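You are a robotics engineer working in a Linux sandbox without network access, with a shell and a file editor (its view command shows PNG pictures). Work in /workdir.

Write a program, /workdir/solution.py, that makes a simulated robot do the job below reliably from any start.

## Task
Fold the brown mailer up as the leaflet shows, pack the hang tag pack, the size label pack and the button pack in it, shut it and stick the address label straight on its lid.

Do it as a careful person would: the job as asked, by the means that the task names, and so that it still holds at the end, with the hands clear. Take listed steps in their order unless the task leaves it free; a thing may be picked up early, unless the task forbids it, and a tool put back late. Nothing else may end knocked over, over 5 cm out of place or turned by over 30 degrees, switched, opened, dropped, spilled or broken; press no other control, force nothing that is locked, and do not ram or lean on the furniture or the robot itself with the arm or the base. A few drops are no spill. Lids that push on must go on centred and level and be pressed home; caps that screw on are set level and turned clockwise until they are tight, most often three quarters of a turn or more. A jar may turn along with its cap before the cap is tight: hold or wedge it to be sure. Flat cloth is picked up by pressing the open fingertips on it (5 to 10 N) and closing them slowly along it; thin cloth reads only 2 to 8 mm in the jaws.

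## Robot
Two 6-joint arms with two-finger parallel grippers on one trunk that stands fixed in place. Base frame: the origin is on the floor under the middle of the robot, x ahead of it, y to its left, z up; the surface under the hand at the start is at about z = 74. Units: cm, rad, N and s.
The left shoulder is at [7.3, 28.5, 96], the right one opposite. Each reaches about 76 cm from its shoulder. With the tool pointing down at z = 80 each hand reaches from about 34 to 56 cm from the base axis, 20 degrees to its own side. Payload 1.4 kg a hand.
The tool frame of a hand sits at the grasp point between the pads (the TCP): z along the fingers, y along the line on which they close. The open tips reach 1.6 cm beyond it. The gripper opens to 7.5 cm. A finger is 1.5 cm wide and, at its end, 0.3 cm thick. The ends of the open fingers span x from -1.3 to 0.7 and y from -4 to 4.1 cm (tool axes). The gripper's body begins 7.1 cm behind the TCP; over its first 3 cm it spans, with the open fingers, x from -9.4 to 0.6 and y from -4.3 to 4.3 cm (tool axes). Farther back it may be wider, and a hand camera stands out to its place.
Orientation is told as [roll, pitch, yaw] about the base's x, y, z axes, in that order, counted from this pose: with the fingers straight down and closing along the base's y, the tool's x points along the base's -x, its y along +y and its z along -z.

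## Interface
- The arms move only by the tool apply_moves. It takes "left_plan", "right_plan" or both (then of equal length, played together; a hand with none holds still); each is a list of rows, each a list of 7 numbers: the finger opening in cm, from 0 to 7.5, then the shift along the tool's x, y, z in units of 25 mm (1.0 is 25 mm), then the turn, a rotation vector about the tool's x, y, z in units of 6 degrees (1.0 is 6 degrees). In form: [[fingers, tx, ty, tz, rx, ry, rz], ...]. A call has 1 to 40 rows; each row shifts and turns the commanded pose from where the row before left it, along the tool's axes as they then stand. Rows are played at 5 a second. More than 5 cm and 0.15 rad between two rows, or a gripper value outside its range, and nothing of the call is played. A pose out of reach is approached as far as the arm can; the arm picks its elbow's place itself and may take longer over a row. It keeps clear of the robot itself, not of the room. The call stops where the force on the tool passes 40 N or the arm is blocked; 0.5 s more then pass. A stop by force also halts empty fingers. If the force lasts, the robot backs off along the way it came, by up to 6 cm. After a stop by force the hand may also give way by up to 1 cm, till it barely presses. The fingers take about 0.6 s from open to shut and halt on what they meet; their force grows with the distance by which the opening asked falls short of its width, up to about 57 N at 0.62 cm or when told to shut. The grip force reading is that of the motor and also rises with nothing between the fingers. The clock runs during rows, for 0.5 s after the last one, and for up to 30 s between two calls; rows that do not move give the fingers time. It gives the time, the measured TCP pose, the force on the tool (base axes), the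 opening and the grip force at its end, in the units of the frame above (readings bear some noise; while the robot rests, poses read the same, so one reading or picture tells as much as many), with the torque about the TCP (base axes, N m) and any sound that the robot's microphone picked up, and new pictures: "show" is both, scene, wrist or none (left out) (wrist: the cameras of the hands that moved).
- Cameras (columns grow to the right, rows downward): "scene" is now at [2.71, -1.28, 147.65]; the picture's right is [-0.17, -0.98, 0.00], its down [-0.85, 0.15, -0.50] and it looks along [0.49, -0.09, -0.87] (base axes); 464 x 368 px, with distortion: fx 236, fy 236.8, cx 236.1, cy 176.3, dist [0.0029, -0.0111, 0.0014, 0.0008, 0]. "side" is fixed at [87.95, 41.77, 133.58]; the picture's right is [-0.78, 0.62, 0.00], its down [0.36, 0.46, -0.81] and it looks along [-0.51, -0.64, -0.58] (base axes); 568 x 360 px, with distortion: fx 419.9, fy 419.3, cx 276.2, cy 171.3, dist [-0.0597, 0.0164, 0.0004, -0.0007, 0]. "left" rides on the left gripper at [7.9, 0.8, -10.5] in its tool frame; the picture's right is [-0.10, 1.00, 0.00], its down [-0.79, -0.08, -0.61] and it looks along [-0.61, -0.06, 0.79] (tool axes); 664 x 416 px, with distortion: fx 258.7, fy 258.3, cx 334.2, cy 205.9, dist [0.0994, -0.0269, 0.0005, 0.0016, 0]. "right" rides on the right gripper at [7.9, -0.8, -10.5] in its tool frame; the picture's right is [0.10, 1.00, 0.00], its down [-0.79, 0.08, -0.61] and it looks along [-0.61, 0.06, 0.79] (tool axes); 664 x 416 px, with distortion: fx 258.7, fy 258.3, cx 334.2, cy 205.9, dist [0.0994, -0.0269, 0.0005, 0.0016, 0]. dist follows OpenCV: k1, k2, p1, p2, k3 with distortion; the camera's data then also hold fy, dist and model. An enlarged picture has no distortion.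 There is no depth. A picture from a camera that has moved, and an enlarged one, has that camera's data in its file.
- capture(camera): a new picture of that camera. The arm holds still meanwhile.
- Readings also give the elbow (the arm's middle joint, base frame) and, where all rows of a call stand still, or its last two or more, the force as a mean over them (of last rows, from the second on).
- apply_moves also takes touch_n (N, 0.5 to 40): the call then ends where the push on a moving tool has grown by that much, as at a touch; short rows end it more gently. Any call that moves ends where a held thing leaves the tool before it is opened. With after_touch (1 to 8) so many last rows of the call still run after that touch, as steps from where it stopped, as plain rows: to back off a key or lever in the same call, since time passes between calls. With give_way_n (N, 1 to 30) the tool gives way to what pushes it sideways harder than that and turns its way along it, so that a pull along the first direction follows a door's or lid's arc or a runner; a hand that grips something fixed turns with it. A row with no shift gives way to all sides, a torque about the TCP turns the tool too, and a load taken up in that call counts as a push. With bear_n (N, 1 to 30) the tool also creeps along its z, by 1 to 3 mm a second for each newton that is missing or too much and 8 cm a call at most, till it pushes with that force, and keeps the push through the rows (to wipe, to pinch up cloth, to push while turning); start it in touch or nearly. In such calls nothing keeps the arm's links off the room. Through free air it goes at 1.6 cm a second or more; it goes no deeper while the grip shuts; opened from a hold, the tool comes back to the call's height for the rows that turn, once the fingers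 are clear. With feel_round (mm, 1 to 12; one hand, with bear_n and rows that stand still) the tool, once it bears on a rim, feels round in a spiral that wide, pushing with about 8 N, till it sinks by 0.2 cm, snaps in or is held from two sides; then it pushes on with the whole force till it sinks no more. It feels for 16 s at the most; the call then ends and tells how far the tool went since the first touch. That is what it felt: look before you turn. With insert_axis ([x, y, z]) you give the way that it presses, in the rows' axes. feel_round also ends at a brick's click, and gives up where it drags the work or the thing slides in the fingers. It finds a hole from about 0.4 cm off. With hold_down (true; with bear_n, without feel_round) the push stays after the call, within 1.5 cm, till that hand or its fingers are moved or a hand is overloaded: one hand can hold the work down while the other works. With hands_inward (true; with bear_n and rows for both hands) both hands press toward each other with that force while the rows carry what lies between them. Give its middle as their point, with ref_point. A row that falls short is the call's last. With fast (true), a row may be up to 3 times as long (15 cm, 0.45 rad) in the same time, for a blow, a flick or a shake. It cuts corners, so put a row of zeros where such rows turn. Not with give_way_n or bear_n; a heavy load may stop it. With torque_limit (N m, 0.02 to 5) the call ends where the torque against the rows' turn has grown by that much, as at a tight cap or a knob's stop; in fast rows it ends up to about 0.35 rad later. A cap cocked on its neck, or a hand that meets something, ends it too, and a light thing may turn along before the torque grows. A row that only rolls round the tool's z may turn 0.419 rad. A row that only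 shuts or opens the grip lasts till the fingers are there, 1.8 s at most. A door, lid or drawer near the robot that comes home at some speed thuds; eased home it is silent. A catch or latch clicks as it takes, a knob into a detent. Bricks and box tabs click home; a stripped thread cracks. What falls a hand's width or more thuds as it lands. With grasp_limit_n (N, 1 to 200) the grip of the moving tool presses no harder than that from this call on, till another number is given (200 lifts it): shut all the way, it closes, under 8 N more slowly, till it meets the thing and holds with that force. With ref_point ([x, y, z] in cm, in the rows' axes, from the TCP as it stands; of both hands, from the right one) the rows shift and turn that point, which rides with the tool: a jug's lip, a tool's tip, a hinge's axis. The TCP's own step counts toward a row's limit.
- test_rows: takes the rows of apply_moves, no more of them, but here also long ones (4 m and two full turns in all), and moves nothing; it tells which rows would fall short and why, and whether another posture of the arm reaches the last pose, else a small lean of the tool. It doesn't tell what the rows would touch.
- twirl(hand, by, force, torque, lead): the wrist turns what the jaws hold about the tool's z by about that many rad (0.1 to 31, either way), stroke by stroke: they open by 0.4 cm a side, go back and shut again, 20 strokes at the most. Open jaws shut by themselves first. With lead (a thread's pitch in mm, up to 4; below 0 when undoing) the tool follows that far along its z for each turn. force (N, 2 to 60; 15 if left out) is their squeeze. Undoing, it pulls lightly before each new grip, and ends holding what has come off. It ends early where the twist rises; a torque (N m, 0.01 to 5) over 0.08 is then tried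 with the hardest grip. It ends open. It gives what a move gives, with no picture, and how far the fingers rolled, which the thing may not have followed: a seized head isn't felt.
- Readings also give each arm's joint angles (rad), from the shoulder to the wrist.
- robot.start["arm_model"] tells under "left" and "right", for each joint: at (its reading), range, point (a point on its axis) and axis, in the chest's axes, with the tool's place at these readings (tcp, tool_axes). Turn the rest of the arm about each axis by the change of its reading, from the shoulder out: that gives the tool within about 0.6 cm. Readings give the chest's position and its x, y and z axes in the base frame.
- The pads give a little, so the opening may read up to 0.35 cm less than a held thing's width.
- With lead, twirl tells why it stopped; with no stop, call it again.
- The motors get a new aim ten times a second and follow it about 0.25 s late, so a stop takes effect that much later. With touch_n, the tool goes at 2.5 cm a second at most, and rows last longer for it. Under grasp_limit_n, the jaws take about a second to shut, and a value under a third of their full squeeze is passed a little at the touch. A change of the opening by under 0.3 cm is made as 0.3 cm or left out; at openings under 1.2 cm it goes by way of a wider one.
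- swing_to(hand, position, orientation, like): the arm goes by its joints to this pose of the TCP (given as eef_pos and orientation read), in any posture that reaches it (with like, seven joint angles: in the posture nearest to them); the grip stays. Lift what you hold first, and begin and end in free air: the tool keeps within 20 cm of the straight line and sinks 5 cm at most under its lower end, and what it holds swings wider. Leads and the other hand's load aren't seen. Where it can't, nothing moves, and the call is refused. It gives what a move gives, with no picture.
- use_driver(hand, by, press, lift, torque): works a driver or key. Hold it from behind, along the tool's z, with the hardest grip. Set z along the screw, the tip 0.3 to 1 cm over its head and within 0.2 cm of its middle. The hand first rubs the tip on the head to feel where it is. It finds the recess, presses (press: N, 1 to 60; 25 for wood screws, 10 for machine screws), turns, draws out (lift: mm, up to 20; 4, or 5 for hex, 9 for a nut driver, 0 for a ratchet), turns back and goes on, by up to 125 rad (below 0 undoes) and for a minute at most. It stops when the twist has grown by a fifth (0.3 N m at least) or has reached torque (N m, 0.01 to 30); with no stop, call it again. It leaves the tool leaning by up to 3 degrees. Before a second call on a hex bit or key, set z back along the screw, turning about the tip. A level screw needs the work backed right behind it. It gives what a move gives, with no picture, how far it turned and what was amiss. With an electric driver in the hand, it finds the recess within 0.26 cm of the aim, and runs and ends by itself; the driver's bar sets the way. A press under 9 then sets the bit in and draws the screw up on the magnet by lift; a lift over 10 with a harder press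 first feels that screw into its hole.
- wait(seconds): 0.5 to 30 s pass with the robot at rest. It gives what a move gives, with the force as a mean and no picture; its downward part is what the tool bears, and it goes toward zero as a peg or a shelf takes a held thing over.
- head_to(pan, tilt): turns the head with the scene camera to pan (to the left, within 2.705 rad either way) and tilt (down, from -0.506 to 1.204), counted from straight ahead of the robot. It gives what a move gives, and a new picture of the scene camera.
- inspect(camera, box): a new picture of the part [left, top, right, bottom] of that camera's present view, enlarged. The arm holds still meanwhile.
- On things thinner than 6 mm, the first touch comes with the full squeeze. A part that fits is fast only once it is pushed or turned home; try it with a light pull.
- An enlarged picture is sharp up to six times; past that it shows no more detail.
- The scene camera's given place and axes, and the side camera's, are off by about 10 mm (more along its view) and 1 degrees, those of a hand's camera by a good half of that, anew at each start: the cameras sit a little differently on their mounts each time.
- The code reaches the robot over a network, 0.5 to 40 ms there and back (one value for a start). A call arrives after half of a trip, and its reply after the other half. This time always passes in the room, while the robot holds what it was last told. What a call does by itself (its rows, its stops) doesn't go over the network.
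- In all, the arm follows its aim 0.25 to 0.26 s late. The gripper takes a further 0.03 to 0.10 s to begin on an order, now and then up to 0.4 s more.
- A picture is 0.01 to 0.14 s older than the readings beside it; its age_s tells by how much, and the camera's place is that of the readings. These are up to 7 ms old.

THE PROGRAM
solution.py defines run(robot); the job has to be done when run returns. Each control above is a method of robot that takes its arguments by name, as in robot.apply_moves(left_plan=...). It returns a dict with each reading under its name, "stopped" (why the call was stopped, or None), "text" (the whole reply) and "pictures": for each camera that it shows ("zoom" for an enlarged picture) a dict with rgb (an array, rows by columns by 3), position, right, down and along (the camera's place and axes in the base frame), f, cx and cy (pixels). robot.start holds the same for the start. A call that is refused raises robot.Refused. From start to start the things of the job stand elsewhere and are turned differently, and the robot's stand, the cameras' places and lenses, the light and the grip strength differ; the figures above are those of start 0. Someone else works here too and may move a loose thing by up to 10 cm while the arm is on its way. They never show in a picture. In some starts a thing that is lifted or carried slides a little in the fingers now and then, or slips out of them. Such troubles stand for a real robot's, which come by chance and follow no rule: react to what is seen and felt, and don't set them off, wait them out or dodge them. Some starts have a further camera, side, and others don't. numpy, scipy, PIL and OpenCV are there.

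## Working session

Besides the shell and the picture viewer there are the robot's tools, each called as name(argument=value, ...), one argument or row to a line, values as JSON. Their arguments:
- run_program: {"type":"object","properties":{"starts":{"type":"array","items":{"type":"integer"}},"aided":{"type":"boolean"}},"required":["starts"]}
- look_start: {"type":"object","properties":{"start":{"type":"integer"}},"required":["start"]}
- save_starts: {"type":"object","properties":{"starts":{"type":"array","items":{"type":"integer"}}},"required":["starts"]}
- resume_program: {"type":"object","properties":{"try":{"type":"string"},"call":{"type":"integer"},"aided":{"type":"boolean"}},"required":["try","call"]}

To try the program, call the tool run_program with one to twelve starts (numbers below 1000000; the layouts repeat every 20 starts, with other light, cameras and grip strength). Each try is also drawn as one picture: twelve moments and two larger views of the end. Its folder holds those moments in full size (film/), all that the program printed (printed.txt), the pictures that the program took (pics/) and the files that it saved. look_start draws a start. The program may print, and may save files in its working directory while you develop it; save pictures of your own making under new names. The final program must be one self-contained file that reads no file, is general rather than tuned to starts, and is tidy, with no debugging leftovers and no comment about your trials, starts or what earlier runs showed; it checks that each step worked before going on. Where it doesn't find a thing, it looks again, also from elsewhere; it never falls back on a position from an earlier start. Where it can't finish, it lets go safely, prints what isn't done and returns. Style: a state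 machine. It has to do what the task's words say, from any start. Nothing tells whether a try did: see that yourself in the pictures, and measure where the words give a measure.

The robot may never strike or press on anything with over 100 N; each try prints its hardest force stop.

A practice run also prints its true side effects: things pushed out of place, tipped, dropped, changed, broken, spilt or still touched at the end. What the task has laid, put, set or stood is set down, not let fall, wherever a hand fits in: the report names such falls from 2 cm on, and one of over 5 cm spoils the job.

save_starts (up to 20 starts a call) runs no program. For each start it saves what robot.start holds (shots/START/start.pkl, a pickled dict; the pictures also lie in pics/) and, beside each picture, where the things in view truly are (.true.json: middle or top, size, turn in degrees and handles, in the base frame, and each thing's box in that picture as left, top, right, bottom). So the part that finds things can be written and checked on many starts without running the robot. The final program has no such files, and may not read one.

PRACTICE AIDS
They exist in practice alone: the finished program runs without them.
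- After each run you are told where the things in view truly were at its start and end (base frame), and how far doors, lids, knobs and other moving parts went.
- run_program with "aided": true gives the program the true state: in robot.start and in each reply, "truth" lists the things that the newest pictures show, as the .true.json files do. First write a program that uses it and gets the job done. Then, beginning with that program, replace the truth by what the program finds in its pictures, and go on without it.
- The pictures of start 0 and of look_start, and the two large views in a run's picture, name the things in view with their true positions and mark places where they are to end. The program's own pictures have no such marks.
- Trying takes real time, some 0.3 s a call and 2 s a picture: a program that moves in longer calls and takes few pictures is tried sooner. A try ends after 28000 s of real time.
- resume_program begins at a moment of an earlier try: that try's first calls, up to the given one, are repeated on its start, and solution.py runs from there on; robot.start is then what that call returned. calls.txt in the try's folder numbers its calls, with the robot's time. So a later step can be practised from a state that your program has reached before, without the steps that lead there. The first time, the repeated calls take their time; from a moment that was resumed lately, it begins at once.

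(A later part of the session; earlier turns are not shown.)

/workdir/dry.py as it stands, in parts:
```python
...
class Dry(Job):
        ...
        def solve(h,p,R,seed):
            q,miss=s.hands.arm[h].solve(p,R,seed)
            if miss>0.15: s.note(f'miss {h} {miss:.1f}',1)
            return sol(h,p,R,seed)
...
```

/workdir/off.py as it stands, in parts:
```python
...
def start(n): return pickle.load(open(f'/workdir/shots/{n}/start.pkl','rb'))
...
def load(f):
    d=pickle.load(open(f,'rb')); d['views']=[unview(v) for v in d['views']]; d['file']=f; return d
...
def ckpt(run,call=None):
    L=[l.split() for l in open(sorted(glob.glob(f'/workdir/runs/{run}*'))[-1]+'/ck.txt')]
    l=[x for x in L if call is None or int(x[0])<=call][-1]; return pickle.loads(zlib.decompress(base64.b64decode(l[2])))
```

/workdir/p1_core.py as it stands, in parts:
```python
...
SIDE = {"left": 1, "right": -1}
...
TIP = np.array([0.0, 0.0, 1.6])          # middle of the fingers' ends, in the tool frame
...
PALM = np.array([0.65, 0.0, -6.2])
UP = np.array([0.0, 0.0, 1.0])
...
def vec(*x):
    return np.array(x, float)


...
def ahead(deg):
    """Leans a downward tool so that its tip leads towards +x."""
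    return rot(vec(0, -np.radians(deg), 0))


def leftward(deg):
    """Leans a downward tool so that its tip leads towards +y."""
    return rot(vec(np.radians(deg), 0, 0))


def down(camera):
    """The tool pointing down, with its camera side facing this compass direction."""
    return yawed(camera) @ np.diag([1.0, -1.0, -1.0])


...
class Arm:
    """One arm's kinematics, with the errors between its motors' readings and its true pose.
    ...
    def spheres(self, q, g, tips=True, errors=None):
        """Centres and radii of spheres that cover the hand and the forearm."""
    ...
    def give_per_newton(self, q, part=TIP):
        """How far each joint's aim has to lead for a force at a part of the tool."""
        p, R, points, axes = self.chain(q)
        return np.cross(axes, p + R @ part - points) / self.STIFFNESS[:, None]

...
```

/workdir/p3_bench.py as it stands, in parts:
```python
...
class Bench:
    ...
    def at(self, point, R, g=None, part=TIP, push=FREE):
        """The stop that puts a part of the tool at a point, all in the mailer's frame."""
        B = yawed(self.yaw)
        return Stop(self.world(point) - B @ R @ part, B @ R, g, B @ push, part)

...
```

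```bash
cd /workdir; for d in $(ls -dt runs/* | head -1); do echo == $d; cut -c1-170 $d/log.txt; done
```

```text
== runs/111_start102
RESUME 506 763.9 763.9
- 506 hold_back_up
  LOOK 527 t=793 [39.8 -4. ] -3  | pred back=86 | front=79 back=88 lfe=84 lbe=94 lo=42 li=32 rfe=85 rbe=85 ro=41 ri=34 | share 0.78 WRONG lbe=86/94
   STOP 532 stopped in row 8 (right hand): the held thing left the tool; the commanded pose is now the measured one
   STOP 533 stopped in row 1 (left hand): the arm was blocked (arm near the other arm); the commanded pose is now the measured one
PRINT While locking the side walls: stopped in row 1 (left hand): the arm was blocked (arm near the other arm); the commanded pose is now the measured one
PRINT Gave up trouble. Not done: locking the side walls; packing the packs; folding the lid's wings; shutting the lid; sticking the label on; pressing the label down
label in box frame [ 5.16 32.34  7.5 ] -15.0 0
END SIDE_WALLS 533 804.7
```

```bash
cd /workdir && cat > t9.py <<'E'
from off import *
def job(run, call):
    d = ckpt(run, call); s = object.__new__(Job); s.__dict__.update(d['job']); s.hands = object.__new__(Hands); s.hands.__dict__.update(d['hands']); s.hands.arm = {}
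    for h in SIDE: a = s.hands.arm[h] = object.__new__(Arm); a.__dict__.update(d['arm'][h])
    return s
NAME = ['b1','b2','b3','b4','m1','m2','m3','m4','cam','stalk'] + ['f'] * 14 + ['motor', 'wrist', 'fa1', 'fa2', 'fa3', 'elbow']
def gap(s, stops, zero=True):
    S = {}
    for h, st in stops.items():
        a = s.hands.arm[h]; q, miss = a.solve(st.p, st.R, s.hands.want[h]); q = q + a.give_per_newton(q, st.part) @ st.push
        S[h] = a.spheres(q, st.g or 0, errors=0 * a.errors if zero else None)
    D = np.linalg.norm(S['left'][0][:, None] - S['right'][0], axis=2) - S['left'][1][:, None] - S['right'][1]
    i, j = np.unravel_index(D.argmin(), D.shape); return '%.1f %s-%s' % (D.min(), NAME[i], NAME[j])
if __name__ == '__main__':
  for n, c in ((100, 475), (102, 506), (111, 578), (114, 461), (107, 624), (113, 552), (117, 669)):
    s = job(f'104_start{n}', c); s.centre, s.yaw = vec(39.8, -4.3, 74), -3
    o = []
    for hl in (43, 55):
      L = s.at((2.9, 8.3, 2.9), leftward(2.5) @ ahead(hl) @ down(180), 0, TIP, -8 * UP)
      for f in (0, 30):
        R = s.at((2.7, -8.45, 1.9), ahead(46) @ down(180), 1.3, TIP, -f * UP)._replace(part=PALM)
        o.append(gap(s, dict(left=L, right=R)))
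    print(n, o)
E
python3 t9.py
```

```text
100 ['8.2 b2-b1', '9.1 m3-motor', '7.7 b4-b1', '9.7 m3-motor']
102 ['6.5 b4-b3', '7.4 b4-motor', '6.6 b4-b1', '6.8 b4-motor']
111 ['7.4 b4-b3', '8.7 b4-motor', '7.6 b4-b1', '8.2 b4-motor']
114 ['7.8 m3-motor', '8.6 m3-motor', '7.9 b4-b1', '8.7 b4-motor']
107 ['7.1 b4-b3', '8.2 m3-motor', '7.6 b4-b1', '8.7 b4-motor']
113 ['7.8 b4-b3', '8.9 m3-motor', '8.0 b4-b1', '8.6 b4-motor']
117 ['6.8 b4-b3', '7.8 m3-motor', '6.4 b4-b1', '7.6 b4-motor']
```

```bash
cd /workdir && python3 -c "
import pickle
d=pickle.load(open('runs/016_start12/probe.pkl','rb')); print(type(d),len(d)); 
for x in (d[:2] if isinstance(d,list) else list(d.items())[:3]): print(str(x)[:900])
"; grep -n "probe" runs/016_start12/solution.py | head; tail -32 runs/016_start12/solution.py | cut -c1-200
```

```text
<class 'list'> 260
((array([27.21485926, -0.74691904, 85.38928904]), array([[-0.82838953, -0.5563345 ,  0.06528934],
       [-0.55707935,  0.80603712, -0.19991687],
       [ 0.05859502, -0.20198039, -0.97763518]])), (array([39.15594151,  0.73658578, 79.0191695 ]), array([[-0.75453858, -0.62131454,  0.21128128],
       [-0.46318281,  0.73226972,  0.49924216],
       [-0.4649013 ,  0.27883561, -0.84030797]])), 'left hand would fall short: row 21 (row 21: the arm would meet the other arm; short by 0.8 cm and 0.0 rad; another posture of the arm reaches the last pose)')
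((array([29.28352307, -0.54728431, 82.79022854]), array([[-0.46720384,  0.88411529, -0.00779256],
       [ 0.88395314,  0.46689606, -0.02519754],
       [-0.01863922, -0.01866065, -0.99965212]])), (array([28.61568259,  1.31750234, 83.53032658]), array([[-0.77811679,  0.54626695,  0.31004303],
       [ 0.59817821,  0.79504084,  0.10046338],
       [-0.19161705,  0.26363323, -0.94539961]])), 'left hand would fall short: row 14, 15, 16 (row 14: the arm would meet the other arm; short by 0.9 cm and 0.0 rad; another posture of the arm reaches the last pose)\nright hand would fall short: row 15, 16 (row 15: the arm would meet the other arm; short by 1.0 cm and 0.0 rad; another posture of the arm reaches the last pose)')
114:    pickle.dump(out,open('probe.pkl','wb'))
        edge=A(*edge); d=unit(d)
        s.to(h,edge-.8*d+2*UP,R,g); s.to(h,edge-.8*d+.6*UP,step=1)
        s.to(h,edge-.8*d-.4*UP,step=.25); z0=s.tip(h)[2]
        c=s.ctip(h); c[2]=z0+.05; s.to(h,c); o=f'z0 {z0:.2f}:'
        for i in range(14):
            t=s.tip(h); c=c+.2*d; c[2]+=np.clip(z0+.07-t[2],-.1,.1); s.to(h,c); t2=s.tip(h)
            o+=f' ({(t2-edge)@d:.2f},{t2[2]-z0:.2f}|{(c-t2)@d:.2f},{c[2]-t2[2]:.2f})'
            if (c-t2)@d>lead and t2[2]>z0+.02: break
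        if verbose: print(o[:8],o[-50:])
        return c
def ori(z,x):
    z=unit(z); x=unit(A(*x)-z*np.dot(x,z)); return np.c_[x,np.cross(z,x),z]
def lean(az,t,cam):
    az,t,cam=np.radians([az,t,cam]); ax=A(np.sin(az),-np.cos(az),0)
    return rv(ax*t)@ori((0,0,-1),(np.cos(cam),np.sin(cam),0))
def cs(a): return np.cos(np.radians(a)),np.sin(np.radians(a))
def run(robot):
    b=Dev(robot); b.look('start',quiet=True)
    rng=np.random.default_rng(0); out=[]
    def row(p0,R0_,p,R,g): return [float(g),*map(float,R0_.T@(p-p0)/2.5),*map(float,np.degrees(logR(R0_.T@R))/6)]
    b.go(left=((32,24,92),rpy(0,0,0),0),right=((32,-24,92),rpy(0,0,0),0))
    for k in range(260):
        T={}
        for h,sg in(('left',1),('right',-1)):
            R=lean(rng.uniform(-30,130)*-sg,rng.uniform(0,45),180-sg*rng.uniform(-40,100)); p=A(rng.uniform(27,40),sg*rng.uniform(-4,0),rng.uniform(79,86))
            n=20; rows=[row(*b.cmd[h],p+(0,sg*20,0),R,0)]+[row(p,R,p-(0,sg*1.,0),R,0)]*n
            T[h]=(p,R,rows)
        try: t=robot.test_rows(left_plan=T['left'][2],right_plan=T['right'][2])['text']
        except robot.Refused as e: t='REF '+str(e)
        out.append((T['left'][:2],T['right'][:2],t))
        if k<4: print(t)
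    pickle.dump(out,open('probe.pkl','wb'))
```

```bash
cd /workdir && cat > t10.py <<'E'
from t9 import *
d=pickle.load(open('runs/016_start12/probe.pkl','rb')); st=start(12)
A={h:Arm(st['arm_model'][h],vec(*st['chest position'])) for h in SIDE}
seed={h:vec(*st[h+'_joint angles'])[Arm.JOINTS] for h in SIDE}
rows=[]
for (L,Rr,t) in d:
    m=re.findall(r'\(row (\d+): ([^;]*);',t)
    if m and not all('other arm' in x[1] for x in m): continue
    k=min([int(x[0]) for x in m]) if m else 22
    if k<2: continue
    out=[]
    for kk in (k-1,k):
        S={};Q={}
        for h,(p,R) in (('left',L),('right',Rr)):
            q,miss=A[h].solve(p+vec(0,SIDE[h]*(21-min(kk,21)),0),R,seed[h]); S[h]=A[h].spheres(q,0); Q[h]=q
        D=np.linalg.norm(S['left'][0][:,None]-S['right'][0],axis=2)-S['left'][1][:,None]-S['right'][1]; i,j=np.unravel_index(D.argmin(),D.shape)
        out.append((D.min(),NAME[i],NAME[j]))
    rows.append((k,out,Q))
print(len(rows))
from collections import defaultdict
G=defaultdict(list)
for k,o,Q in rows:
    if k<22: G['-'.join(sorted(o[0][1:]))].append(o[0][0])
for n,v in sorted(G.items(),key=lambda x:-len(x[1])): print(n,len(v),np.percentile(v,[0,25,50,75,100]).round(1))
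print('free',np.percentile([o[0][0] for k,o,Q in rows if k==22],[0,10,50]))
E
python3 t10.py
```

```text
251
b3-b4 13 [-2.  -0.6  0.3  3.6  5.5]
m3-motor 11 [0.8 1.4 2.9 4.4 6.2]
b2-f 9 [-2.  -0.5  0.8  1.6  6.8]
b1-b4 5 [2.  3.  3.9 4.9 5.1]
cam-motor 5 [-0.8 -0.7 -0.3 -0.   0.4]
b1-b3 4 [-1.4  0.2  1.7  2.7  2.8]
b1-f 4 [-0.2 -0.1  1.5  3.3  3.7]
f-m4 4 [0.8 2.2 3.1 3.6 3.7]
b3-f 3 [-1.9 -1.4 -0.9 -0.6 -0.3]
f-f 3 [-1.5 -1.  -0.6  1.3  3.1]
b2-b4 3 [-2.1 -1.9 -1.6 -1.6 -1.6]
b4-f 3 [-2.9 -2.5 -2.1 -0.2  1.7]
b4-motor 3 [-0.1  0.3  0.7  0.8  1. ]
b4-cam 2 [-2.4 -2.  -1.5 -1.1 -0.7]
b3-b3 2 [2.7 2.8 2.9 3.  3.1]
motor-motor 2 [-4.5 -3.7 -2.9 -2.1 -1.3]
m4-motor 2 [1.1 1.8 2.6 3.3 4. ]
b1-b2 2 [-0.4  0.8  2.   3.2  4.4]
f-motor 2 [1.  1.1 1.2 1.3 1.4]
b1-cam 2 [0.8 1.  1.1 1.3 1.5]
fa3-wrist 2 [-0.5 -0.1  0.3  0.7  1.1]
b4-b4 2 [-3.  -2.4 -1.7 -1.1 -0.4]
cam-cam 1 [-3. -3. -3. -3. -3.]
b2-cam 1 [0.8 0.8 0.8 0.8 0.8]
b2-motor 1 [0.3 0.3 0.3 0.3 0.3]
fa1-motor 1 [-0.5 -0.5 -0.5 -0.5 -0.5]
b3-m2 1 [2.1 2.1 2.1 2.1 2.1]
cam-m4 1 [-2.4 -2.4 -2.4 -2.4 -2.4]
fa2-wrist 1 [-0.4 -0.4 -0.4 -0.4 -0.4]
motor-stalk 1 [0.2 0.2 0.2 0.2 0.2]
cam-m1 1 [-3.1 -3.1 -3.1 -3.1 -3.1]
f-m1 1 [-3.2 -3.2 -3.2 -3.2 -3.2]
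b2-b3 1 [-1.4 -1.4 -1.4 -1.4 -1.4]
b3-motor 1 [1. 1. 1. 1. 1.]
m2-motor 1 [1.2 1.2 1.2 1.2 1.2]
free [-7.4  -5.7  -3.52]
```

```bash
cd /workdir && ls && wc -l p*.py x.py
```

```text
Z.pkl
__pycache__
aid.py
b.sh
bounds.py
chk.py
ck2.py
design.py
dev.py
dry.py
e1.py
e2.py
e3.py
e4.py
e5.py
e6.py
gen.py
geom.py
kin.py
lg.py
lg2.py
lib.py
mk.sh
mon.py
off.py
old
outl.pkl
p1_core.py
p2_see.py
p2b_track.py
p3_bench.py
p4_fold.py
p5_job.py
pics
poses.py
runs
s12.py
shots
sil.py
solution.py
start0
t.py
t1.py
t10.py
t2.py
t3.py
t4.py
t5.py
t6.py
t7.py
t8.py
t9.py
tab.py
topv.py
v
v0.py
v1.py
x.py
x2.py
x_gather.py
   357 p1_core.py
   398 p2_see.py
   195 p2b_track.py
   271 p3_bench.py
   418 p4_fold.py
   540 p5_job.py
     1 poses.py
    55 x.py
  2235 total
```

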